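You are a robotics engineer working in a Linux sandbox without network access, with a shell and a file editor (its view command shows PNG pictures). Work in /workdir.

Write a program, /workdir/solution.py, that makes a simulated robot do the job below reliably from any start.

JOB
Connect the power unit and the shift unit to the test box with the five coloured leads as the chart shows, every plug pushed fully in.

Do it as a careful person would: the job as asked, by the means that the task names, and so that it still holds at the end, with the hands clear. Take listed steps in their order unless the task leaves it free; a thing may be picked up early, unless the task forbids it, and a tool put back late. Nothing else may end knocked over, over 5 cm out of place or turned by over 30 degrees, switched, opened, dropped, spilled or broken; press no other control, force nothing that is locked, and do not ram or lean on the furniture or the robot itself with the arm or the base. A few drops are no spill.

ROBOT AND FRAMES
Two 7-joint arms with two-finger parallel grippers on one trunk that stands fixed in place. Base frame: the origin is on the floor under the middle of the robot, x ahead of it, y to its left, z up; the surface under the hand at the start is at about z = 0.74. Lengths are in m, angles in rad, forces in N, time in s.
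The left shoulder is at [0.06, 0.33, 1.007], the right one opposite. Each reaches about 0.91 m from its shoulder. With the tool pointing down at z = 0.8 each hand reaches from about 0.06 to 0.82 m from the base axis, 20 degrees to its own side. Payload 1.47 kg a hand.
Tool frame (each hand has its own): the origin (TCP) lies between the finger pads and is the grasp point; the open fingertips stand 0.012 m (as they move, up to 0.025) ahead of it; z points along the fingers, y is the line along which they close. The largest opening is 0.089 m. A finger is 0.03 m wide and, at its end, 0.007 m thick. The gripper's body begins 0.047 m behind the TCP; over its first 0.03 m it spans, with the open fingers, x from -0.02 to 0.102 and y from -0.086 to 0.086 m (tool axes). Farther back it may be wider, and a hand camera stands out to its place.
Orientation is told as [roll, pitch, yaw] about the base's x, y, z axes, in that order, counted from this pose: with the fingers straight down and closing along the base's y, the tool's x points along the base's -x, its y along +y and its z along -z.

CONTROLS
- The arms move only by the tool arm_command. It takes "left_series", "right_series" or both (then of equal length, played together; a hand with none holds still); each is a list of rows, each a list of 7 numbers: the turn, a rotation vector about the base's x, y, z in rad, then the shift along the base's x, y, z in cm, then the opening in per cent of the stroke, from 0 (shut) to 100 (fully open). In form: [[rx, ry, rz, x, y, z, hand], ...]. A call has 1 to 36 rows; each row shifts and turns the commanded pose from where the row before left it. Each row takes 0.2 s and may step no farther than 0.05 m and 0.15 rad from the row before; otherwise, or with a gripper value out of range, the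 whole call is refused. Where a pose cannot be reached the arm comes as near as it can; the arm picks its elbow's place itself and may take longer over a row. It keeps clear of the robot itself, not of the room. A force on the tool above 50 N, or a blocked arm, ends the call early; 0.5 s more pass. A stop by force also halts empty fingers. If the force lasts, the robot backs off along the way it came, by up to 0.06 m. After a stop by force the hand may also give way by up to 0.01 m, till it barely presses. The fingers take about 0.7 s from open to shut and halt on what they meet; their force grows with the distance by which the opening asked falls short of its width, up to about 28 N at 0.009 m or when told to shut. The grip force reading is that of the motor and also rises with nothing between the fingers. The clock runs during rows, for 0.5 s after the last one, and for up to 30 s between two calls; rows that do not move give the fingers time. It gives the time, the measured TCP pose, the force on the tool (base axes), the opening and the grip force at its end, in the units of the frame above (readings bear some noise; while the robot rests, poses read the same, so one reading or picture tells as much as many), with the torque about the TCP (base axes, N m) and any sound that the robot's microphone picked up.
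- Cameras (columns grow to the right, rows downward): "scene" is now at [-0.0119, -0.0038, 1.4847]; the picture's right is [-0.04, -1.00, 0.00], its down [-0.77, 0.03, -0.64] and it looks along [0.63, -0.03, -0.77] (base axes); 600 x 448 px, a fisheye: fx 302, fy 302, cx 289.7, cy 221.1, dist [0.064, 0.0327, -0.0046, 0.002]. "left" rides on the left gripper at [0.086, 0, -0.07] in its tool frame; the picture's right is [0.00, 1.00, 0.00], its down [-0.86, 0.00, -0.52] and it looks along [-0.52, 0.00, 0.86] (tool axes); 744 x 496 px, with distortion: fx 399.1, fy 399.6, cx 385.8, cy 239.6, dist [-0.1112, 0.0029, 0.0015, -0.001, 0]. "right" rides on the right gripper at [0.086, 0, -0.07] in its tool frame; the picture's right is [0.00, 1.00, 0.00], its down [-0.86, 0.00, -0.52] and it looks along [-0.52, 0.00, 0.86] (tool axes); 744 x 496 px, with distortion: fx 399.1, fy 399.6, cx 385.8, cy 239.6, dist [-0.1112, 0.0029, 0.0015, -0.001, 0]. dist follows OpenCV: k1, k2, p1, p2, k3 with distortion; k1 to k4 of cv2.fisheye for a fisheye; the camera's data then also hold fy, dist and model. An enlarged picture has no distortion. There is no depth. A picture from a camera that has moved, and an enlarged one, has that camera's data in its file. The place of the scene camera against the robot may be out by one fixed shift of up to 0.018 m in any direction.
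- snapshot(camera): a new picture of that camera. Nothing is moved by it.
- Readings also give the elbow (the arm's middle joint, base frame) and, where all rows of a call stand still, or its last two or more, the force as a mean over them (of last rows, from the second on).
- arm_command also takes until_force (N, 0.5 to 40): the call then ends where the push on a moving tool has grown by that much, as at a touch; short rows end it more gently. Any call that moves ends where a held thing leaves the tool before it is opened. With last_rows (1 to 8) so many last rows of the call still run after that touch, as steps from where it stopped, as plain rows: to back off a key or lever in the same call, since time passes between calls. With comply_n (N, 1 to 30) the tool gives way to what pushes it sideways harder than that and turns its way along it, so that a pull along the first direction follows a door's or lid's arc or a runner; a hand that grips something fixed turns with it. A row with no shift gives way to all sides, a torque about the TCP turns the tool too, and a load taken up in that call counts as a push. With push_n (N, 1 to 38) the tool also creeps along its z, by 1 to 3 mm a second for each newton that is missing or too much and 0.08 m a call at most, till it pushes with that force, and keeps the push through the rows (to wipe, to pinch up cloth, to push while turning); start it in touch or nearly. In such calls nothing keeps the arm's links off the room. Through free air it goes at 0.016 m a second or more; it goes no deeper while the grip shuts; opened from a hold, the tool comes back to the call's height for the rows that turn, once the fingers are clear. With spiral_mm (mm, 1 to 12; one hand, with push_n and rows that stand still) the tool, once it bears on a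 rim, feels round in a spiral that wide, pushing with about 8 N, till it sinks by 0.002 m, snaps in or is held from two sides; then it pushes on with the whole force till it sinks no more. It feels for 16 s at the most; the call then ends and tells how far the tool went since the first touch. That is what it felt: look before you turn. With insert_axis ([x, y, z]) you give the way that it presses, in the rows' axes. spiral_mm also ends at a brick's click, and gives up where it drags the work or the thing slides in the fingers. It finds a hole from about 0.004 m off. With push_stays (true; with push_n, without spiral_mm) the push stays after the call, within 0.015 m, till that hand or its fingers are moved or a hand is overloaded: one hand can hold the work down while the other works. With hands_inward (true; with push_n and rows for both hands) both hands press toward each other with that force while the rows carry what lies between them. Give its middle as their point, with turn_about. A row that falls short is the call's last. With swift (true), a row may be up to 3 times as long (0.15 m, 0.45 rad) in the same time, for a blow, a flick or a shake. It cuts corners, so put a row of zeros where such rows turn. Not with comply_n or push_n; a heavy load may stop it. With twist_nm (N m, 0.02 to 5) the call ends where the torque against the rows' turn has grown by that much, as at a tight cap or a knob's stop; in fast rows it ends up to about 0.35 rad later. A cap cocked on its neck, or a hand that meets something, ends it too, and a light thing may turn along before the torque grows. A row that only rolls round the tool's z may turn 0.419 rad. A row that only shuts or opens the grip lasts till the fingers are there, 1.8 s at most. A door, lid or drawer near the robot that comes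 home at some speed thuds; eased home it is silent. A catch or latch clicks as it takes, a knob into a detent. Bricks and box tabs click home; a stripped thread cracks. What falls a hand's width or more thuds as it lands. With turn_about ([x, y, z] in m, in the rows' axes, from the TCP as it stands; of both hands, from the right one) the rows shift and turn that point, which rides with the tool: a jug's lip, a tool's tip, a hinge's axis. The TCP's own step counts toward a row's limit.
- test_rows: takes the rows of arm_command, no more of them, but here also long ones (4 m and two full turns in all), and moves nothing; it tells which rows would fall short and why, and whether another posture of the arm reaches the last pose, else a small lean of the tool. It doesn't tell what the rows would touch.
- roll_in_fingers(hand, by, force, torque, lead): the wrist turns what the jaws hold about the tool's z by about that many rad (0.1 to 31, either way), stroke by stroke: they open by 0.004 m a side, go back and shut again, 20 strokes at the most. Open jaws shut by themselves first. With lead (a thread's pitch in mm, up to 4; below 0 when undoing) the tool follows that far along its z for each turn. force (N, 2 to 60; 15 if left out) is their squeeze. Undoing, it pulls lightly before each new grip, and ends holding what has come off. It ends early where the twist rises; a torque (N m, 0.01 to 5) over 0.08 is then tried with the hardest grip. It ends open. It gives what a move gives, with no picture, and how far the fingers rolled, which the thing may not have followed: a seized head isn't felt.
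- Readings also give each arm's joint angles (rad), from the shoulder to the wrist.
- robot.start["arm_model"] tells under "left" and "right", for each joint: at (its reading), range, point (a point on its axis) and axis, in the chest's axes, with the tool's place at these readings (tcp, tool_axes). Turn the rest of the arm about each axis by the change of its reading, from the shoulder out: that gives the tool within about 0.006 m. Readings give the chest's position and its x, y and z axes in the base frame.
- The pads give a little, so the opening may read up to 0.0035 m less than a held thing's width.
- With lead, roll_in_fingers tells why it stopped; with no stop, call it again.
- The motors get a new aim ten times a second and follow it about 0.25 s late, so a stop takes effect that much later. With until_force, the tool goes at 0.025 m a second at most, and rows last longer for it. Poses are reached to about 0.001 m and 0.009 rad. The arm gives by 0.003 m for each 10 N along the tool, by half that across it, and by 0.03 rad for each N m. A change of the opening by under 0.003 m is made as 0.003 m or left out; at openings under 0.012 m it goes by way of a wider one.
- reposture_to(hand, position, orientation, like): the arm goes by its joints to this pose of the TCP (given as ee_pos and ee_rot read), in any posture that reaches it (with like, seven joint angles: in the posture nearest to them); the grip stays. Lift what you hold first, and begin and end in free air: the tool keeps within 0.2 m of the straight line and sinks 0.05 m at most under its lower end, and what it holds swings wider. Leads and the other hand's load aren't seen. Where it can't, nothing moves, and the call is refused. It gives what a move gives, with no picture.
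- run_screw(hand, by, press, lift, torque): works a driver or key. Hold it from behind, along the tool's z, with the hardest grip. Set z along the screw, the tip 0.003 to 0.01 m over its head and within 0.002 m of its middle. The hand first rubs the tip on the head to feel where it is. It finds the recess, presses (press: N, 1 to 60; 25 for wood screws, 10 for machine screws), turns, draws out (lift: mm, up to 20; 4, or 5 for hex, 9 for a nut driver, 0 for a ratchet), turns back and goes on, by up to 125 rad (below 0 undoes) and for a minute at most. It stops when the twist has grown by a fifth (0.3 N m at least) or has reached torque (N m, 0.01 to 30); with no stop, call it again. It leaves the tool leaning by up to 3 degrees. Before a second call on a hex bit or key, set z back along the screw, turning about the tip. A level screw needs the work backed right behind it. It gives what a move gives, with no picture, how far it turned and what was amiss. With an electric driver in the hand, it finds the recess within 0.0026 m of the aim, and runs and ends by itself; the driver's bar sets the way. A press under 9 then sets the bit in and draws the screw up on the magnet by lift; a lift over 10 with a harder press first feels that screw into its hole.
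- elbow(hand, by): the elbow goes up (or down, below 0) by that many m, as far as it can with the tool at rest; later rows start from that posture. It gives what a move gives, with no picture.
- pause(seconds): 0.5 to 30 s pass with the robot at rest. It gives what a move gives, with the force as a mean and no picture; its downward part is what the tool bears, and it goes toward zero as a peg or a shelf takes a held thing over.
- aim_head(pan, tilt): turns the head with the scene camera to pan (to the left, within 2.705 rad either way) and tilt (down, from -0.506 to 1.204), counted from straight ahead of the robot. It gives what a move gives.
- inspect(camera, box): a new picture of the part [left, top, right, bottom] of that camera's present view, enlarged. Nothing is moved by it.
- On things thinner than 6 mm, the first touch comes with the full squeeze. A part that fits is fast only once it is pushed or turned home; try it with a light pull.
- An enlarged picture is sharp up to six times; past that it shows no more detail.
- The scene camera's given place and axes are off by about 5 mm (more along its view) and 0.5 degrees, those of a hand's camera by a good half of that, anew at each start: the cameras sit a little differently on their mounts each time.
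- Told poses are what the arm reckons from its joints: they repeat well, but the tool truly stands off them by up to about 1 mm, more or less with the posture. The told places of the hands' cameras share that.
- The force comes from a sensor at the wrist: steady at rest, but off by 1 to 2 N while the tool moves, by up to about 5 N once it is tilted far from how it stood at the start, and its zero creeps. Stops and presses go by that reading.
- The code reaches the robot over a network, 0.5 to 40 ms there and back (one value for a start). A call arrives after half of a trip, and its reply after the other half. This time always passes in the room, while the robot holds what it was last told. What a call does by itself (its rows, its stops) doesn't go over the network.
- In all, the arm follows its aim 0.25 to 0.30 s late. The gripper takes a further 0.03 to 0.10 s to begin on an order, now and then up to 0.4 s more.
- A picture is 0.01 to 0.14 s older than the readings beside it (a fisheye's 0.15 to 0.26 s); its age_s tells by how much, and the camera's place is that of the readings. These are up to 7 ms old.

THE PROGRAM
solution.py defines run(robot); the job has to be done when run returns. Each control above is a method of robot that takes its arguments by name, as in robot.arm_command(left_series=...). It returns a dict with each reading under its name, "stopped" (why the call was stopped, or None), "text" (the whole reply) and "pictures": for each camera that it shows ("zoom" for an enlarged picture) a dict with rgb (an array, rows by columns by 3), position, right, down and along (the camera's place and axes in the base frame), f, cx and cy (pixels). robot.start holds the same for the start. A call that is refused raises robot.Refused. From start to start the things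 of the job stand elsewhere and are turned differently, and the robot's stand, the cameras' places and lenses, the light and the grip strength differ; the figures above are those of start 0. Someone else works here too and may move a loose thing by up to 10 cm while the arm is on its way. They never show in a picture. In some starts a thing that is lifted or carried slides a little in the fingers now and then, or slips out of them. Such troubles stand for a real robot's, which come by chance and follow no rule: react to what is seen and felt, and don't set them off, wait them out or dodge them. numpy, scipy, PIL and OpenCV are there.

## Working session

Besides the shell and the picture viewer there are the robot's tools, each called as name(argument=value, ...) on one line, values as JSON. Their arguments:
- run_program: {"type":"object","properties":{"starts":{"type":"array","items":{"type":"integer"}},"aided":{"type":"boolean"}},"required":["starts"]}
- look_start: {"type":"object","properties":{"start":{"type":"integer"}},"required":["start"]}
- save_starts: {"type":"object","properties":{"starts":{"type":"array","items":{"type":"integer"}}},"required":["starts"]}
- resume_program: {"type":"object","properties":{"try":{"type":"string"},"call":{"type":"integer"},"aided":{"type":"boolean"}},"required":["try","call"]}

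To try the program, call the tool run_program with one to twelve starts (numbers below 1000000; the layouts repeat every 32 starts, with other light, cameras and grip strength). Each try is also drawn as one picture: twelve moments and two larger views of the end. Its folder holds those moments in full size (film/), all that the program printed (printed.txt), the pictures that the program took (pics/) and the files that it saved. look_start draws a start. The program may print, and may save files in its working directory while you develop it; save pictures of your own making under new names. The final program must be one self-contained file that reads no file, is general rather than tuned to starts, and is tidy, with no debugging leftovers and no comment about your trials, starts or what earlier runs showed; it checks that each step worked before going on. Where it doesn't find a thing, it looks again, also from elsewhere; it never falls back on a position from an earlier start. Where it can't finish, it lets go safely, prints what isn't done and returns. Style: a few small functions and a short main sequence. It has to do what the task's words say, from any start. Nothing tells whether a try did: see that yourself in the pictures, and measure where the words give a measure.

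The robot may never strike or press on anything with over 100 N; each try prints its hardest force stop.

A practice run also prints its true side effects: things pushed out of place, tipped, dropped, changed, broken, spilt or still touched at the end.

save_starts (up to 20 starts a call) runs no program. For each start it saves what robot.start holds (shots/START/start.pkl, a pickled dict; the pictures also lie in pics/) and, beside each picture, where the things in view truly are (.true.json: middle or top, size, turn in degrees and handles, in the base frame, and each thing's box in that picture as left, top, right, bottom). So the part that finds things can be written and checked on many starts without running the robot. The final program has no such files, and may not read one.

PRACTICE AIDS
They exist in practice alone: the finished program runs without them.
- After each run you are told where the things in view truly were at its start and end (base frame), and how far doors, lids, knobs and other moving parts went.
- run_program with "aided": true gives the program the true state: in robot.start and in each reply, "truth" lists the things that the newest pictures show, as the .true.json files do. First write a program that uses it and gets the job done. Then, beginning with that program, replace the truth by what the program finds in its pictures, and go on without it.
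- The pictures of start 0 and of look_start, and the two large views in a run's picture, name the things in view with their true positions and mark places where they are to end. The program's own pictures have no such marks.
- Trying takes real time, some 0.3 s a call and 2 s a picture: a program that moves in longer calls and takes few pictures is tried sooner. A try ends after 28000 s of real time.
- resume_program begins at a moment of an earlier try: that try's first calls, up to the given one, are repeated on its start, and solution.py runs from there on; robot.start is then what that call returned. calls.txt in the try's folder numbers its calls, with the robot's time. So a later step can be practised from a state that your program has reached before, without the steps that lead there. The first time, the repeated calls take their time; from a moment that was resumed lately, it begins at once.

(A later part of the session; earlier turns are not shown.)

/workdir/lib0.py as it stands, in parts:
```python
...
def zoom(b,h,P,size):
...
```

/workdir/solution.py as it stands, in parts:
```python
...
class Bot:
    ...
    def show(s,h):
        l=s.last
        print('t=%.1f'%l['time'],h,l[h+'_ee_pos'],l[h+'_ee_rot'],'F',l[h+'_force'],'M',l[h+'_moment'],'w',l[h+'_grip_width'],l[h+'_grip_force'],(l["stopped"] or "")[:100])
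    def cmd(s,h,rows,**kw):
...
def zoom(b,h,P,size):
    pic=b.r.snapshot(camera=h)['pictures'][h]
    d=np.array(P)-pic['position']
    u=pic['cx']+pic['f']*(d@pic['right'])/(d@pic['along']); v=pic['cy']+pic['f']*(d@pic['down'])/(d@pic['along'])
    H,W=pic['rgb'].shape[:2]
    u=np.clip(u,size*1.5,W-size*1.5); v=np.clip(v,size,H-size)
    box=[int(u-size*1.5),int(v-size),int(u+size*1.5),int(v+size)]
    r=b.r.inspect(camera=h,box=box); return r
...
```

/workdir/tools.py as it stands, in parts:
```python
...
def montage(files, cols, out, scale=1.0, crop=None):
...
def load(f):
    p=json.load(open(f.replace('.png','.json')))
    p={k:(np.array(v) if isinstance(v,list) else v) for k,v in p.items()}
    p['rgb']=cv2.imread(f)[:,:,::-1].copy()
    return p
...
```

View /workdir/view/a.png

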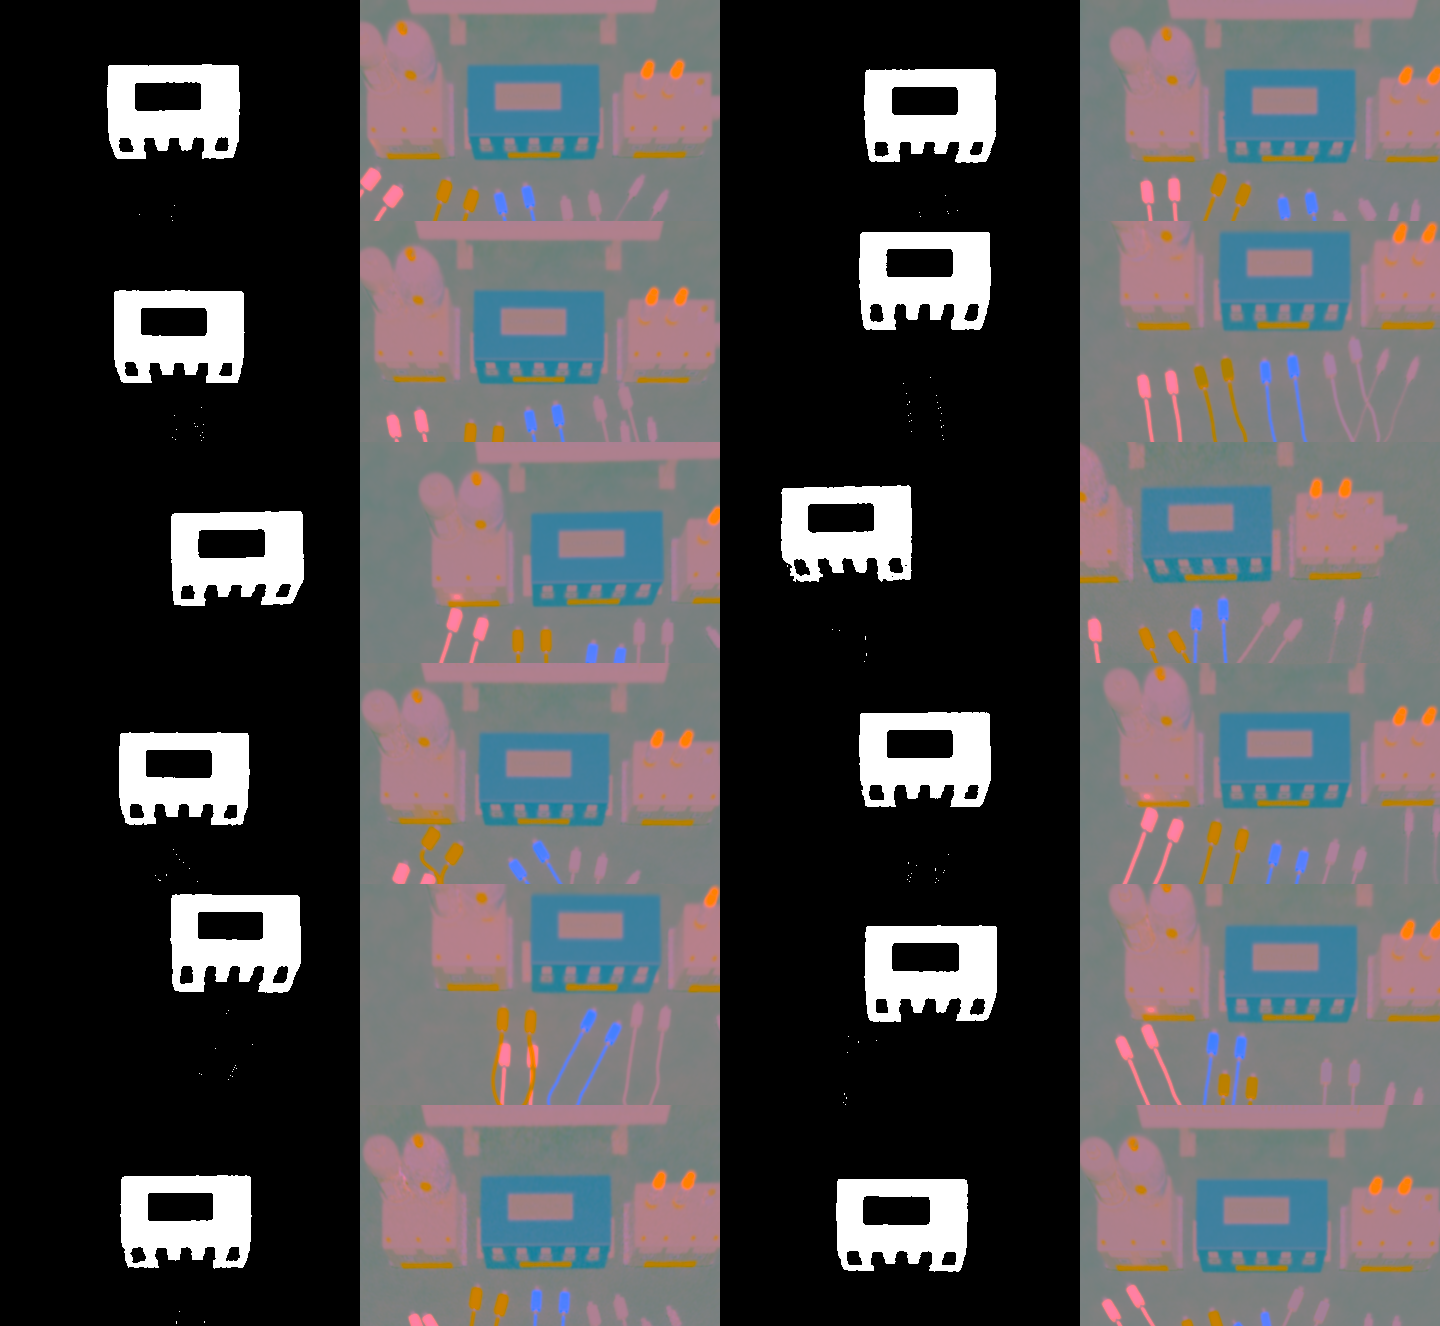

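```bash
cd /workdir; df -h . | tail -1; mkdir -p src; cat > src/10_base.py <<'EOF'
"""Connect the power unit and the shift unit to the test box as the chart shows."""
import cv2
import numpy as np
from scipy.optimize import least_squares, linear_sum_assignment, minimize
from scipy.spatial.transform import Rotation

BENCH = 0.74
UP = np.array([0.0, 0.0, 1.0])
SIDES = {"left": 1, "right": -1}
STROKE = 0.0888                               # opening of the fingers at 100 per cent
REACH = 0.025                                 # fingertips ahead of the TCP, nearly shut
BODY = np.array([0.036, 0.018, 0.014])        # a plug's body: length, width, height
NOSE = np.array([0.012, 0.0115, 0.0076])
SOCKET_HEIGHT = 0.042
BOX_HEIGHT = 0.076


class Trouble(Exception):
    """The job cannot go on."""


# ---------------------------------------------------------------- geometry

def turn(yaw, pitch=0.0):
    """Axes with x along the heading."""
    return Rotation.from_euler("yz", [pitch, yaw]).as_matrix()


def tool_axes(yaw, pitch=0.0):
    return turn(yaw, pitch) * [-1, 1, -1]


def wrapped(angle):
    return (angle + np.pi) % (2 * np.pi) - np.pi


def lattice(*ranges):
    """All combinations of the given x, y and z values, as an array of points."""
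    return np.stack(np.meshgrid(*map(np.atleast_1d, ranges), indexing="ij"), -1)


def span(half, step):
    return np.arange(-round(half / step), round(half / step) + 1) * step


class Frame:
    """A place with a heading: x ahead, y to the left, z up."""

    def __init__(self, place, yaw):
        self.place, self.yaw = np.array(place, float), float(yaw)

    def world(self, local):
        return self.place + np.asarray(local, float) @ turn(self.yaw).T

    def local(self, points):
        return (points - self.place) @ turn(self.yaw)

    def shifted(self, *local):
        return Frame(self.world(local), self.yaw)


class View:
    """An enlarged (undistorted) picture with its camera."""

    def __init__(self, picture):
        self.rgb = picture["rgb"].astype(np.float32)
        self.told = np.array(picture["position"]), np.column_stack(
            [picture["right"], picture["down"], picture["along"]])
        self.f, self.middle = picture["f"], np.array([picture["cx"], picture["cy"]])
        self.correct(np.zeros(6))

    def correct(self, mount):
        """Apply the error of the camera's mount: a shift and a turn in its own axes."""
        place, axes = self.told
        self.place = place + axes @ mount[:3]
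        self.axes = axes @ Rotation.from_rotvec(mount[3:]).as_matrix()
        return self

    def pixels(self, points):
        local = (points - self.place) @ self.axes
        return self.middle + self.f * local[..., :2] / np.maximum(local[..., 2:], 1e-6)

    def on_level(self, pixels, z):
        rays = np.insert((pixels - self.middle) / self.f, 2, 1.0, axis=-1) @ self.axes.T
        return self.place + rays * (z - self.place[2]) / rays[..., 2:]

    def sample(self, image, points, outside=0.0):
        at = self.pixels(points).astype(np.float32)
        flat = at.reshape(len(at), -1, 2)
        values = cv2.remap(image, flat, None, cv2.INTER_LINEAR, borderValue=(outside,) * 4)
        return values.reshape(at.shape[:-1] + image.shape[2:])


# ---------------------------------------------------------------- the robot

class Hand:
    """One arm with its gripper and its camera."""

    def __init__(self, robot, side):
        self.robot, self.side, self.sign = robot, side, SIDES[side]
        self.opening, self.mount, self.heard = STROKE, np.zeros(6), []
        self.read(robot.start)
        self.lens = lens = robot.start["pictures"][side]
        self.eye = (lens["position"] - self.place) @ self.axes
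        self.eye_axes = self.axes.T @ np.column_stack([lens["right"], lens["down"], lens["along"]])

    def read(self, reply):
        self.place = np.array(reply[self.side + "_ee_pos"])
        self.axes = Rotation.from_euler("xyz", reply[self.side + "_ee_rot"]).as_matrix() * [-1, 1, -1]
        self.width, self.force = reply[self.side + "_grip_width"], np.array(reply[self.side + "_force"])
        self.stopped = reply["stopped"]
        self.heard += [line for line in reply["text"].splitlines() if line.startswith("heard")]

    def row(self, rotation=(0, 0, 0), shift=(0, 0, 0)):
        return [*map(float, rotation), *(100 * float(v) for v in shift), 100 * self.opening / STROKE]

    def rows(self, poses, step=0.045):
        rows, (place, axes) = [], (self.place, self.axes)
        for new_place, new_axes in poses:
            shift, rotation = new_place - place, Rotation.from_matrix(new_axes @ axes.T).as_rotvec()
            count = int(max(np.linalg.norm(shift) / step, np.linalg.norm(rotation) / 0.14)) + 1
            rows += [self.row(rotation / count, shift / count)] * count
            place, axes = new_place, new_axes
        return rows

    def play(self, rows, **options):
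        """Run the rows; false if they were stopped."""
        for first in range(0, len(rows), 36):
            self.read(self.robot.arm_command(**{self.side + "_series": rows[first:first + 36]}, **options))
            if self.stopped:
                return False
        return True

    def go(self, *poses, step=0.045, **options):
        """Go through the poses and settle; false if the last one is not reached."""
        done = self.play(self.rows(poses, step) + [self.row()], **options)
        place, axes = poses[-1]
        astray = Rotation.from_matrix(axes @ self.axes.T).magnitude()
        return done and np.linalg.norm(place - self.place) < 0.004 and astray < 0.04

    def shift(self, by, **options):
        return self.go((self.place + by, self.axes), **options)

    def grip(self, opening):
        self.opening = opening
        self.play([self.row()] * 2)

    def aimed(self, target, distance, yaw, pitch, slant=0.0):
        """The pose from which the camera sees the target, slant away from its middle."""
        axes = tool_axes(yaw, pitch)
        sight = self.eye_axes @ [0, np.sin(slant), np.cos(slant)]
        return target - axes @ (self.eye + distance * sight), axes

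    def look(self, points):
        """A picture that holds the points, as large as may be."""
        local = ((points.reshape(-1, 3) - self.place) @ self.axes - self.eye) @ self.eye_axes
        flat = np.clip(local[:, :2] / np.maximum(local[:, 2:], 1e-3), -1.3, 1.3)
        flat *= 1 + self.lens["dist"][0] * np.minimum((flat ** 2).sum(1, keepdims=True), 2)
        pixels = flat * self.lens["f"] + [self.lens["cx"], self.lens["cy"]]
        size = np.array(self.lens["rgb"].shape[1::-1])
        low, high = np.clip(pixels.min(0), 0, size - 60), np.clip(pixels.max(0), 60, size)
        reply = self.robot.inspect(camera=self.side, box=[int(v) for v in (*low, *high)])
        return View(reply["pictures"]["zoom"]).correct(self.mount)

    def step_aside(self):
        self.opening = STROKE if self.place[2] > BENCH + 0.15 else self.opening
        rest = np.array([0.30, 0.48 * self.sign, BENCH + 0.27])
        above = np.array([*self.place[:2], max(self.place[2], BENCH + 0.2)])
        self.go((above, self.axes), (rest, tool_axes(0)))


def head_view(robot, target, half_angle):
    """Turn the head to the target and enlarge what lies round it."""
    lens = robot.start["pictures"]["scene"]
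    way = target - lens["position"]
    robot.aim_head(pan=float(np.arctan2(way[1], way[0])), tilt=float(np.arctan2(-way[2], np.hypot(*way[:2]))))
    robot.pause(seconds=0.5)
    half = lens["f"] * half_angle
    box = [lens["cx"] - half, lens["cy"] - half, lens["cx"] + half, lens["cy"] + half]
    return View(robot.inspect(camera="scene", box=[int(v) for v in box])["pictures"]["zoom"])

EOF
cat > src/20_panel.py <<'EOF'

# ---------------------------------------------------------------- colours

def tints(view, mat_points):
    """Redness, blueness and brightness (logarithmic) against the mat of the bench."""
    logs = np.log(cv2.GaussianBlur(view.rgb, (0, 0), 0.8) + 4)
    seen = view.sample(logs, mat_points, np.nan).reshape(-1, 3)
    seen = seen[np.isfinite(seen).all(1)]
    green = seen[(seen[:, 1] - seen[:, 0] > 0.1) & (seen[:, 1] - seen[:, 2] > 0.03)]
    red, green, blue = cv2.split(logs - np.median(green if len(green) else seen, axis=0))
    return cv2.merge([red - green, blue - green, green])


def blobs(mask):
    """The connected parts of a mask, the largest first."""
    count, labels, stats, _ = cv2.connectedComponentsWithStats(mask.astype(np.uint8), connectivity=4)
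    return (labels == k for k in 1 + np.argsort(-stats[1:, cv2.CC_STAT_AREA]))


# ---------------------------------------------------------------- the boxes and their sockets

def find_test_box(robot):
    """The frame at the foot of the teal box's front, roughly."""
    for y in (0.0, 0.3, -0.3):
        view = head_view(robot, np.array([0.55, y, BENCH]), 0.5)
        points = lattice(np.arange(0.3, 0.9, 0.002), y + span(0.4, 0.002), BENCH)[:, :, 0]
        red, blue, _ = cv2.split(view.sample(tints(view, points), points))
        teal = next(blobs((red < -0.15) & (blue > 0.07) & (blue < 0.35)), None)
        if teal is None or teal.sum() < 4000 or teal[:, [0, -1]].any():
            continue
        columns = np.flatnonzero(teal.any(0))[10:-10]
        back = points[len(teal) - 1 - teal[::-1].argmax(0)[columns], columns]
        frame = Frame([0, 0, BENCH], -np.arctan(np.polyfit(back[:, 1], back[:, 0], 1)[0]))
        local = frame.local(points[teal])
        front = np.percentile(local[:, 0], 0.3)
        foot = local[local[:, 0] < front + 0.015, 1]
        return frame.shifted(front, (foot.min() + foot.max()) / 2, 0)
    raise Trouble("the test box is not to be seen")


def face_points(frame, half_width, half_height, step):
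    """A grid on a box's front, laid out as one sees it."""
    return frame.world(lattice(0, -span(half_width, step), -span(half_height, step))[0].swapaxes(0, 1))


def find_rims(view, face, half_width, depths=(0.0,)):
    """Pixels of the bright socket rims on the front of a box, from left to right."""
    step, grey, best = 0.00025, view.rgb.min(2), []
    y, z = np.abs(np.meshgrid(span(0.010, step), span(0.008, step)))
    edge = np.maximum(y - 0.0065, z - 0.0045)
    template = (np.exp(-(edge / 0.0006) ** 2) - 0.1 * (edge < 0)).astype(np.float32)
    for depth in depths:
        points = face_points(face.shifted(depth, 0, 0), half_width + 0.010, 0.022, step)
        match = cv2.matchTemplate(view.sample(grey, points), template, cv2.TM_CCOEFF_NORMED)
        points = points[len(y) // 2:, y.shape[1] // 2:]
        rims = []
        for row, column in np.argwhere((match > 0.55) & (match == cv2.dilate(match, np.ones((81, 81))))):
            near = np.s_[max(row - 2, 0):row + 3, max(column - 2, 0):column + 3]
            weights = np.maximum(match[near] - 0.8 * match[row, column], 0)
            middle = np.tensordot(weights, points[near][:len(weights), :weights.shape[1]], 2) / weights.sum()
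            rims.append((column, match[row, column], view.pixels(middle)))
        best = max(best, rims, key=lambda found: sum(rim[1] for rim in found))
    return np.array([rim[2] for rim in sorted(best, key=lambda rim: rim[0])])


def row_frame(places):
    """The frame in the middle of a row of sockets, heading into the box."""
    return Frame(places.mean(0), -np.arctan(np.polyfit(places[:, 1], places[:, 0], 1)[0]))


def sight_sockets(hand, face, counts, half_width, angles):
    """Look at a box from several angles; gives (view, rim pixels) for each good look."""
    sightings = []
    for yaw, pitch, slant in angles:
        hand.go(hand.aimed(face.place, 0.19, face.yaw + yaw, pitch, slant))
        view = hand.look(face_points(face, half_width + 0.02, 0.035, 0.005))
        rims = find_rims(view, face, half_width, span(0.006 if sightings else 0.03, 0.006))
        if len(rims) in counts:
            counts = [len(rims)]
            sightings.append((view, rims))
            face = row_frame(view.on_level(rims, BENCH + SOCKET_HEIGHT))
    if len(sightings) < 2:
        raise Trouble("the sockets of a box are not to be seen")
    return sightings


def adjust(boxes):
    """Fit the sockets' places and the mount errors of both cameras to all sightings."""
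    guesses = [sightings[0][1].on_level(sightings[0][2], BENCH + SOCKET_HEIGHT) for sightings in boxes]
    cuts = np.cumsum([len(guess) for guess in guesses])[:-1]

    def misfit(values):
        mounts, places = values[:12].reshape(2, 6), values[12:].reshape(-1, 3)
        errors = [(mounts / np.repeat([0.004, 0.006], 3)).ravel(), (places[:, 2] - BENCH - SOCKET_HEIGHT) / 0.002]
        for sightings, sockets in zip(boxes, np.split(places, cuts)):
            for hand, view, rims in sightings:
                hand.mount = mounts[int(hand.sign < 0)].copy()
                errors.append((view.correct(hand.mount).pixels(sockets) - rims).ravel() / view.f / 0.002)
        return np.concatenate(errors)

    fit = least_squares(misfit, np.r_[np.zeros(12), np.concatenate(guesses).ravel()], x_scale=0.001, loss="soft_l1")
    misfit(fit.x)
    return np.split(fit.x[12:].reshape(-1, 3), cuts)


def survey_boxes(hands, foot):
    """Both hands look at the test box, and each at the unit on its side."""
    frontal, steep = (0, -0.55, 0), (0, 0, 0.14)
    face, test_box, units = foot.shifted(0, 0, SOCKET_HEIGHT), [], []
    for hand in hands:
        hand.go((face.world([-0.1, 0.1 * hand.sign, 0.15]), tool_axes(face.yaw)))
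        seen = sight_sockets(hand, face, [5], 0.125, [frontal, (0.55, -0.3, 0), (-0.55, -0.3, 0), steep])
        test_box += [(hand, *sighting) for sighting in seen]
        face = row_frame(seen[0][0].on_level(seen[0][1], BENCH + SOCKET_HEIGHT))
        seen = sight_sockets(hand, face.shifted(0, 0.24 * hand.sign, 0), [2, 3], 0.095, [frontal, steep])
        units.append([(hand, *sighting) for sighting in seen])
        hand.step_aside()
    boxes = [test_box, *units]
    return boxes, adjust(boxes)

EOF
cat > dev_tail.py <<'EOF'

# ======== development wrapper
import pickle as _pickle, time as _time, traceback as _tb
class _Rec:
    def __init__(s, robot):
        s._r=robot; s.start=robot.start; s.Refused=robot.Refused; s.log=[]; s.n=0
        s.truth=robot.start.get('truth')
    def __getattr__(s,name):
        f=getattr(s._r,name)
        def call(**kw):
            s.n+=1
            r=f(**kw)
            if r.get('truth'): s.truth=r['truth']
            q=dict(r); q['pictures']={c:{k:v for k,v in p.items() if k!='rgb'} for c,p in r['pictures'].items()}
            s.log.append((name,kw,q))
            return r
        return call
_run=run
def run(robot):
    global REC
    np.set_printoptions(precision=4,suppress=True,linewidth=200)
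    REC=rec=_Rec(robot)
    import io,sys
    out=sys.stdout; f=open('log.txt','w'); sys.stdout=f
    t=_time.process_time()
    try: _run(rec)
    except Exception:
        _tb.print_exc(file=f); _tb.print_exc(file=out)
    finally:
        print('cpu',_time.process_time()-t)
        sys.stdout=out; f.close()
        _pickle.dump((robot.start,rec.log),open('rec.pkl','wb'))
        print(''.join(l for l in open('log.txt') if l.startswith('!'))[-600:])
EOF
cat > src/90_main.py <<'EOF'

def run(robot):
    hands = [Hand(robot, side) for side in SIDES]
    for hand in hands:
        hand.step_aside()
    foot = find_test_box(robot)
    print(foot.place, foot.yaw)
    boxes, places = survey_boxes(hands, foot)
    for p in places: print(p, row_frame(p).yaw)
    for h in hands: print(h.mount)
    panel = row_frame(places[0])
    head_view(robot, panel.world([0.23, 0, 0.16]), 0.25)
    for hand in hands:
        hand.go(hand.aimed(panel.world([-0.10, 0.17*hand.sign, -0.042]), 0.30, panel.yaw, 0.3, 0.0))
    for hand in hands:
        hand.look(panel.world(lattice([-0.28,0.0],[-0.15*hand.sign,0.5*hand.sign],-0.042)))
EOF
cat > build.sh <<'EOF'
#!/bin/bash
cd /workdir
cat src/[0-9]*.py > sol.py
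if [ "$1" = final ]; then cp sol.py solution.py; else cat sol.py dev_tail.py > solution.py; fi
python3 -c "import solution"
EOF
chmod +x build.sh; ./build.sh
```

```text
/dev/vda        252G  1.6G   80G   2% /
```

run_program(starts=[0,18])

```text
start 0: the program ran to its end; ended at 47 s after 40 calls; force stops 0; side effects: none; picture: runs/010_start0/film.png
truly, at the start (base frame, m): red lead middle [0.301, 0.169, 0.743]; red plug middle [0.395, 0.248, 0.747], turned -63.0 degrees; red plug middle [0.42, 0.198, 0.747], turned -63.0 degrees; yellow lead middle [0.288, 0.06, 0.743]; yellow plug middle [0.387, 0.133, 0.747], turned -66.0 degrees; yellow plug middle [0.407, 0.082, 0.747], turned -68.0 degrees; blue lead middle [0.29, 0.006, 0.745]; blue plug middle [0.397, -0.049, 0.747], turned -101.0 degrees; blue plug middle [0.416, 0.003, 0.747], turned -104.0 degrees; white lead middle [0.287, -0.145, 0.743]; white plug middle [0.409, -0.159, 0.747], turned -83.0 degrees; white plug middle [0.402, -0.103, 0.747], turned -83.0 degrees; black lead middle [0.271, -0.28, 0.743]; black plug middle [0.394, -0.271, 0.747], turned -73.0 degrees; black plug middle [0.377, -0.218, 0.747], turned -73.0 degrees
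truly, at the end (base frame, m): red lead middle [0.301, 0.169, 0.743]; red plug middle [0.395, 0.248, 0.747], turned -63.0 degrees; red plug middle [0.42, 0.198, 0.747], turned -63.0 degrees; yellow lead middle [0.288, 0.06, 0.743]; yellow plug middle [0.387, 0.133, 0.747], turned -66.0 degrees; yellow plug middle [0.407, 0.082, 0.747], turned -68.0 degrees; blue lead middle [0.29, 0.006, 0.745]; blue plug middle [0.397, -0.049, 0.747], turned -101.0 degrees; blue plug middle [0.416, 0.003, 0.747], turned -104.0 degrees; white lead middle [0.287, -0.145, 0.743]; white plug middle [0.409, -0.159, 0.747], turned -83.0 degrees; white plug middle [0.402, -0.103, 0.747], turned -83.0 degrees; black lead middle [0.271, -0.28, 0.743]; black plug middle [0.394, -0.271, 0.747], turned -73.0 degrees; black plug middle [0.377, -0.218, 0.747], turned -73.0 degrees

start 18: the program ran to its end; ended at 52 s after 40 calls; force stops 0; side effects: none; picture: runs/010_start18/film.png
truly, at the start (base frame, m): red lead middle [0.315, 0.358, 0.743]; red plug middle [0.432, 0.393, 0.747], turned -86.0 degrees; red plug middle [0.436, 0.337, 0.747], turned -86.0 degrees; yellow lead middle [0.303, 0.163, 0.744]; yellow plug middle [0.417, 0.234, 0.747], turned -69.0 degrees; yellow plug middle [0.41, 0.174, 0.747], turned -61.0 degrees; blue lead middle [0.345, 0.1, 0.745]; blue plug middle [0.474, 0.077, 0.747], turned -89.0 degrees; blue plug middle [0.455, 0.131, 0.747], turned -93.0 degrees; white lead middle [0.348, 0.027, 0.745]; white plug middle [0.43, -0.065, 0.747], turned -127.0 degrees; white plug middle [0.462, -0.021, 0.747], turned -124.0 degrees; black lead middle [0.343, -0.161, 0.743]; black plug middle [0.455, -0.212, 0.747], turned -101.0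 degrees; black plug middle [0.466, -0.157, 0.747], turned -101.0 degrees
truly, at the end (base frame, m): red lead middle [0.315, 0.358, 0.743]; red plug middle [0.432, 0.393, 0.747], turned -86.0 degrees; red plug middle [0.436, 0.337, 0.747], turned -86.0 degrees; yellow lead middle [0.303, 0.163, 0.744]; yellow plug middle [0.417, 0.234, 0.747], turned -69.0 degrees; yellow plug middle [0.41, 0.174, 0.747], turned -61.0 degrees; blue lead middle [0.345, 0.1, 0.745]; blue plug middle [0.474, 0.077, 0.747], turned -89.0 degrees; blue plug middle [0.455, 0.131, 0.747], turned -93.0 degrees; white lead middle [0.348, 0.027, 0.745]; white plug middle [0.43, -0.065, 0.747], turned -127.0 degrees; white plug middle [0.462, -0.021, 0.747], turned -124.0 degrees; black lead middle [0.343, -0.161, 0.743]; black plug middle [0.455, -0.212, 0.747], turned -101.0 degrees; black plug middle [0.466, -0.157, 0.747], turned -101.0 degrees
```

```bash
cd /workdir; cat runs/010*/log.txt
```

```text
[0.4854 0.0091 0.74  ] -0.00946430209367813
[[ 0.4752  0.0909  0.7819]
 [ 0.4751  0.0455  0.7818]
 [ 0.4753  0.0001  0.7816]
 [ 0.4754 -0.0454  0.7815]
 [ 0.4754 -0.0908  0.7814]] 0.0012932416865612058
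[[0.4752 0.2634 0.7823]
 [0.4753 0.2069 0.7819]] 0.002673625865634063
[[ 0.4749 -0.1952  0.7819]
 [ 0.4749 -0.2454  0.782 ]
 [ 0.4748 -0.2955  0.7822]] -0.0016786170393855695
[-0.     -0.0008 -0.0031 -0.0012  0.0004  0.0007]
[ 0.0023 -0.0007 -0.0009 -0.0006 -0.0004 -0.0027]
cpu 1.523283122
[0.5213 0.0998 0.74  ] 0.017513126813792537
[[0.5251 0.1915 0.7815]
 [0.5249 0.146  0.7815]
 [0.525  0.1004 0.7816]
 [0.525  0.055  0.7816]
 [0.525  0.0095 0.7816]] -0.00041307481956660125
[[0.5255 0.3639 0.7816]
 [0.5255 0.307  0.7815]] 0.0001980901897687398
[[ 0.5252 -0.0937  0.7816]
 [ 0.5252 -0.1443  0.7816]
 [ 0.5252 -0.1949  0.7816]] -1.6377653830264154e-05
[ 0.0041  0.0001  0.0032 -0.0009  0.0012 -0.0003]
[-0.0037  0.0002  0.0011 -0.0045 -0.0009 -0.0041]
cpu 1.583074
```

```bash
cd /workdir; cat >> tools.py <<'EOF'
import pickle
class Replay:
    """Replays a recorded try (replies in order)."""
    class Refused(Exception): pass
    def __init__(s,d):
        s.start,s.log=pickle.load(open(d+'/rec.pkl','rb')); s.i=0
        s.files=sorted(glob.glob(d+'/pics/*zoom.png'),key=lambda f:int(f.split('/')[-1].split('_')[0])); k=0
        s.file={}
        for i,(n,kw,r) in enumerate(s.log):
            if 'zoom' in r['pictures']: s.file[i]=s.files[k]; k+=1
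    def reply(s,i):
        n,kw,r=s.log[i]; r=dict(r)
        if i in s.file: r['pictures']={'zoom':dict(r['pictures']['zoom'],rgb=cv2.imread(s.file[i])[:,:,::-1].copy())}
        return r
    def __getattr__(s,name):
        def call(**kw):
            if s.i>=len(s.log): raise EOFError
            n=s.log[s.i][0]
            assert n==name,(s.i,n,name)
            s.i+=1
            return s.reply(s.i-1)
        return call
EOF
python3 -c "
from tools import *
fs=sorted(glob.glob('runs/010_start18/pics/*zoom.png'))
print(len(fs))
f=lambda k:cv2.imread(fs[k])[::-1,::-1].copy()
montage([fs[13],f(1),f(4),f(5),f(14),f(15)],2,'view/a.png')
"
```

```text
16
```

View /workdir/view/a.png

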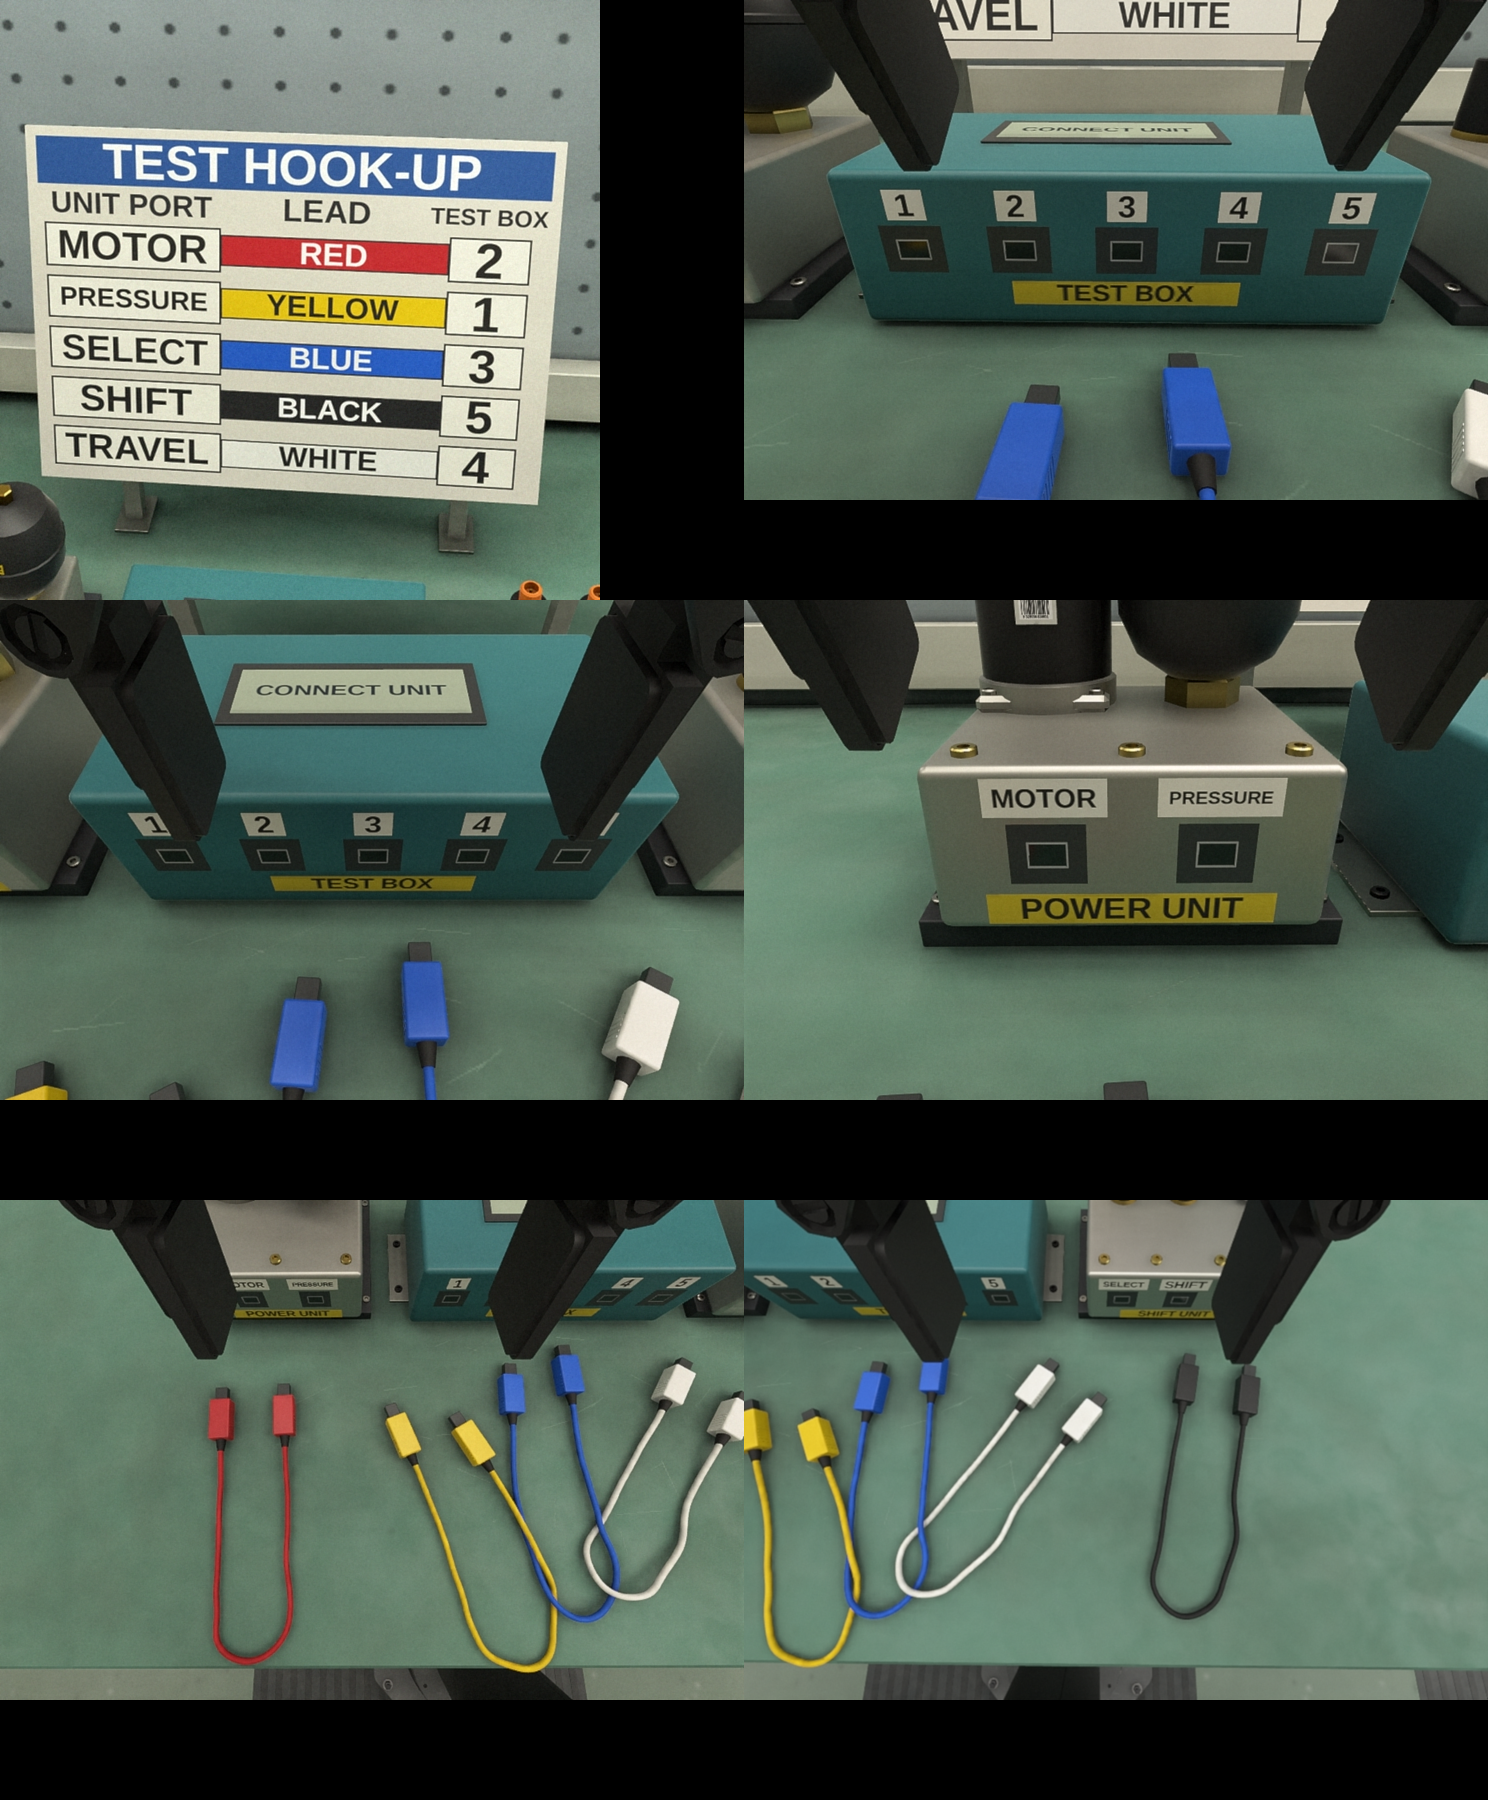

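```bash
cd /workdir && ls && cat build.sh dev_tail.py && cat src/10_base.py
```

```text
build.sh
core.py
dev_tail.py
lib0.py
pics
runs
shots
sol.py
solution.py
src
start0
t1.py
tools.py
view
#!/bin/bash
cd /workdir
cat src/[0-9]*.py > sol.py
if [ "$1" = final ]; then cp sol.py solution.py; else cat sol.py dev_tail.py > solution.py; fi
python3 -c "import solution"

# ======== development wrapper
import pickle as _pickle, time as _time, traceback as _tb
class _Rec:
    def __init__(s, robot):
        s._r=robot; s.start=robot.start; s.Refused=robot.Refused; s.log=[]; s.n=0
        s.truth=robot.start.get('truth')
    def __getattr__(s,name):
        f=getattr(s._r,name)
        def call(**kw):
            s.n+=1
            r=f(**kw)
            if r.get('truth'): s.truth=r['truth']
            q=dict(r); q['pictures']={c:{k:v for k,v in p.items() if k!='rgb'} for c,p in r['pictures'].items()}
            s.log.append((name,kw,q))
            return r
        return call
_run=run
def run(robot):
    global REC
    np.set_printoptions(precision=4,suppress=True,linewidth=200)
    REC=rec=_Rec(robot)
    import io,sys
    out=sys.stdout; f=open('log.txt','w'); sys.stdout=f
    t=_time.process_time()
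    try: _run(rec)
    except Exception:
        _tb.print_exc(file=f); _tb.print_exc(file=out)
    finally:
        print('cpu',_time.process_time()-t)
        sys.stdout=out; f.close()
        _pickle.dump((robot.start,rec.log),open('rec.pkl','wb'))
        print(''.join(l for l in open('log.txt') if l.startswith('!'))[-600:])
"""Connect the power unit and the shift unit to the test box as the chart shows."""
import cv2
import numpy as np
from scipy.optimize import least_squares, linear_sum_assignment, minimize
from scipy.spatial.transform import Rotation

BENCH = 0.74
UP = np.array([0.0, 0.0, 1.0])
SIDES = {"left": 1, "right": -1}
STROKE = 0.0888                               # opening of the fingers at 100 per cent
REACH = 0.025                                 # fingertips ahead of the TCP, nearly shut
BODY = np.array([0.036, 0.018, 0.014])        # a plug's body: length, width, height
NOSE = np.array([0.012, 0.0115, 0.0076])
SOCKET_HEIGHT = 0.042
BOX_HEIGHT = 0.076


class Trouble(Exception):
    """The job cannot go on."""


# ---------------------------------------------------------------- geometry

def turn(yaw, pitch=0.0):
    """Axes with x along the heading."""
    return Rotation.from_euler("yz", [pitch, yaw]).as_matrix()


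def tool_axes(yaw, pitch=0.0):
    return turn(yaw, pitch) * [-1, 1, -1]


def wrapped(angle):
    return (angle + np.pi) % (2 * np.pi) - np.pi


def lattice(*ranges):
    """All combinations of the given x, y and z values, as an array of points."""
    return np.stack(np.meshgrid(*map(np.atleast_1d, ranges), indexing="ij"), -1)


def span(half, step):
    return np.arange(-round(half / step), round(half / step) + 1) * step


class Frame:
    """A place with a heading: x ahead, y to the left, z up."""

    def __init__(self, place, yaw):
        self.place, self.yaw = np.array(place, float), float(yaw)

    def world(self, local):
        return self.place + np.asarray(local, float) @ turn(self.yaw).T

    def local(self, points):
        return (points - self.place) @ turn(self.yaw)

    def shifted(self, *local):
        return Frame(self.world(local), self.yaw)


class View:
    """An enlarged (undistorted) picture with its camera."""

    def __init__(self, picture):
        self.rgb = picture["rgb"].astype(np.float32)
        self.told = np.array(picture["position"]), np.column_stack(
            [picture["right"], picture["down"], picture["along"]])
        self.f, self.middle = picture["f"], np.array([picture["cx"], picture["cy"]])
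        self.correct(np.zeros(6))

    def correct(self, mount):
        """Apply the error of the camera's mount: a shift and a turn in its own axes."""
        place, axes = self.told
        self.place = place + axes @ mount[:3]
        self.axes = axes @ Rotation.from_rotvec(mount[3:]).as_matrix()
        return self

    def pixels(self, points):
        local = (points - self.place) @ self.axes
        return self.middle + self.f * local[..., :2] / np.maximum(local[..., 2:], 1e-6)

    def on_level(self, pixels, z):
        rays = np.insert((pixels - self.middle) / self.f, 2, 1.0, axis=-1) @ self.axes.T
        return self.place + rays * (z - self.place[2]) / rays[..., 2:]

    def sample(self, image, points, outside=0.0):
        at = self.pixels(points).astype(np.float32)
        flat = at.reshape(len(at), -1, 2)
        values = cv2.remap(image, flat, None, cv2.INTER_LINEAR, borderValue=(outside,) * 4)
        return values.reshape(at.shape[:-1] + image.shape[2:])


# ---------------------------------------------------------------- the robot

class Hand:
    """One arm with its gripper and its camera."""

    def __init__(self, robot, side):
        self.robot, self.side, self.sign = robot, side, SIDES[side]
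        self.opening, self.mount, self.heard = STROKE, np.zeros(6), []
        self.read(robot.start)
        self.lens = lens = robot.start["pictures"][side]
        self.eye = (lens["position"] - self.place) @ self.axes
        self.eye_axes = self.axes.T @ np.column_stack([lens["right"], lens["down"], lens["along"]])

    def read(self, reply):
        self.place = np.array(reply[self.side + "_ee_pos"])
        self.axes = Rotation.from_euler("xyz", reply[self.side + "_ee_rot"]).as_matrix() * [-1, 1, -1]
        self.width, self.force = reply[self.side + "_grip_width"], np.array(reply[self.side + "_force"])
        self.stopped = reply["stopped"]
        self.heard += [line for line in reply["text"].splitlines() if line.startswith("heard")]

    def row(self, rotation=(0, 0, 0), shift=(0, 0, 0)):
        return [*map(float, rotation), *(100 * float(v) for v in shift), 100 * self.opening / STROKE]

    def rows(self, poses, step=0.045):
        rows, (place, axes) = [], (self.place, self.axes)
        for new_place, new_axes in poses:
            shift, rotation = new_place - place, Rotation.from_matrix(new_axes @ axes.T).as_rotvec()
            count = int(max(np.linalg.norm(shift) / step, np.linalg.norm(rotation) / 0.14)) + 1
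            rows += [self.row(rotation / count, shift / count)] * count
            place, axes = new_place, new_axes
        return rows

    def play(self, rows, **options):
        """Run the rows; false if they were stopped."""
        for first in range(0, len(rows), 36):
            self.read(self.robot.arm_command(**{self.side + "_series": rows[first:first + 36]}, **options))
            if self.stopped:
                return False
        return True

    def go(self, *poses, step=0.045, **options):
        """Go through the poses and settle; false if the last one is not reached."""
        done = self.play(self.rows(poses, step) + [self.row()], **options)
        place, axes = poses[-1]
        astray = Rotation.from_matrix(axes @ self.axes.T).magnitude()
        return done and np.linalg.norm(place - self.place) < 0.004 and astray < 0.04

    def shift(self, by, **options):
        return self.go((self.place + by, self.axes), **options)

    def grip(self, opening):
        self.opening = opening
        self.play([self.row()] * 2)

    def aimed(self, target, distance, yaw, pitch, slant=0.0):
        """The pose from which the camera sees the target, slant away from its middle."""
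        axes = tool_axes(yaw, pitch)
        sight = self.eye_axes @ [0, np.sin(slant), np.cos(slant)]
        return target - axes @ (self.eye + distance * sight), axes

    def look(self, points):
        """A picture that holds the points, as large as may be."""
        local = ((points.reshape(-1, 3) - self.place) @ self.axes - self.eye) @ self.eye_axes
        flat = np.clip(local[:, :2] / np.maximum(local[:, 2:], 1e-3), -1.3, 1.3)
        flat *= 1 + self.lens["dist"][0] * np.minimum((flat ** 2).sum(1, keepdims=True), 2)
        pixels = flat * self.lens["f"] + [self.lens["cx"], self.lens["cy"]]
        size = np.array(self.lens["rgb"].shape[1::-1])
        low, high = np.clip(pixels.min(0), 0, size - 60), np.clip(pixels.max(0), 60, size)
        reply = self.robot.inspect(camera=self.side, box=[int(v) for v in (*low, *high)])
        return View(reply["pictures"]["zoom"]).correct(self.mount)

    def step_aside(self):
        self.opening = STROKE if self.place[2] > BENCH + 0.15 else self.opening
        rest = np.array([0.30, 0.48 * self.sign, BENCH + 0.27])
        above = np.array([*self.place[:2], max(self.place[2], BENCH + 0.2)])
        self.go((above, self.axes), (rest, tool_axes(0)))


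def head_view(robot, target, half_angle):
    """Turn the head to the target and enlarge what lies round it."""
    lens = robot.start["pictures"]["scene"]
    way = target - lens["position"]
    robot.aim_head(pan=float(np.arctan2(way[1], way[0])), tilt=float(np.arctan2(-way[2], np.hypot(*way[:2]))))
    robot.pause(seconds=0.5)
    half = lens["f"] * half_angle
    box = [lens["cx"] - half, lens["cy"] - half, lens["cx"] + half, lens["cy"] + half]
    return View(robot.inspect(camera="scene", box=[int(v) for v in box])["pictures"]["zoom"])
```

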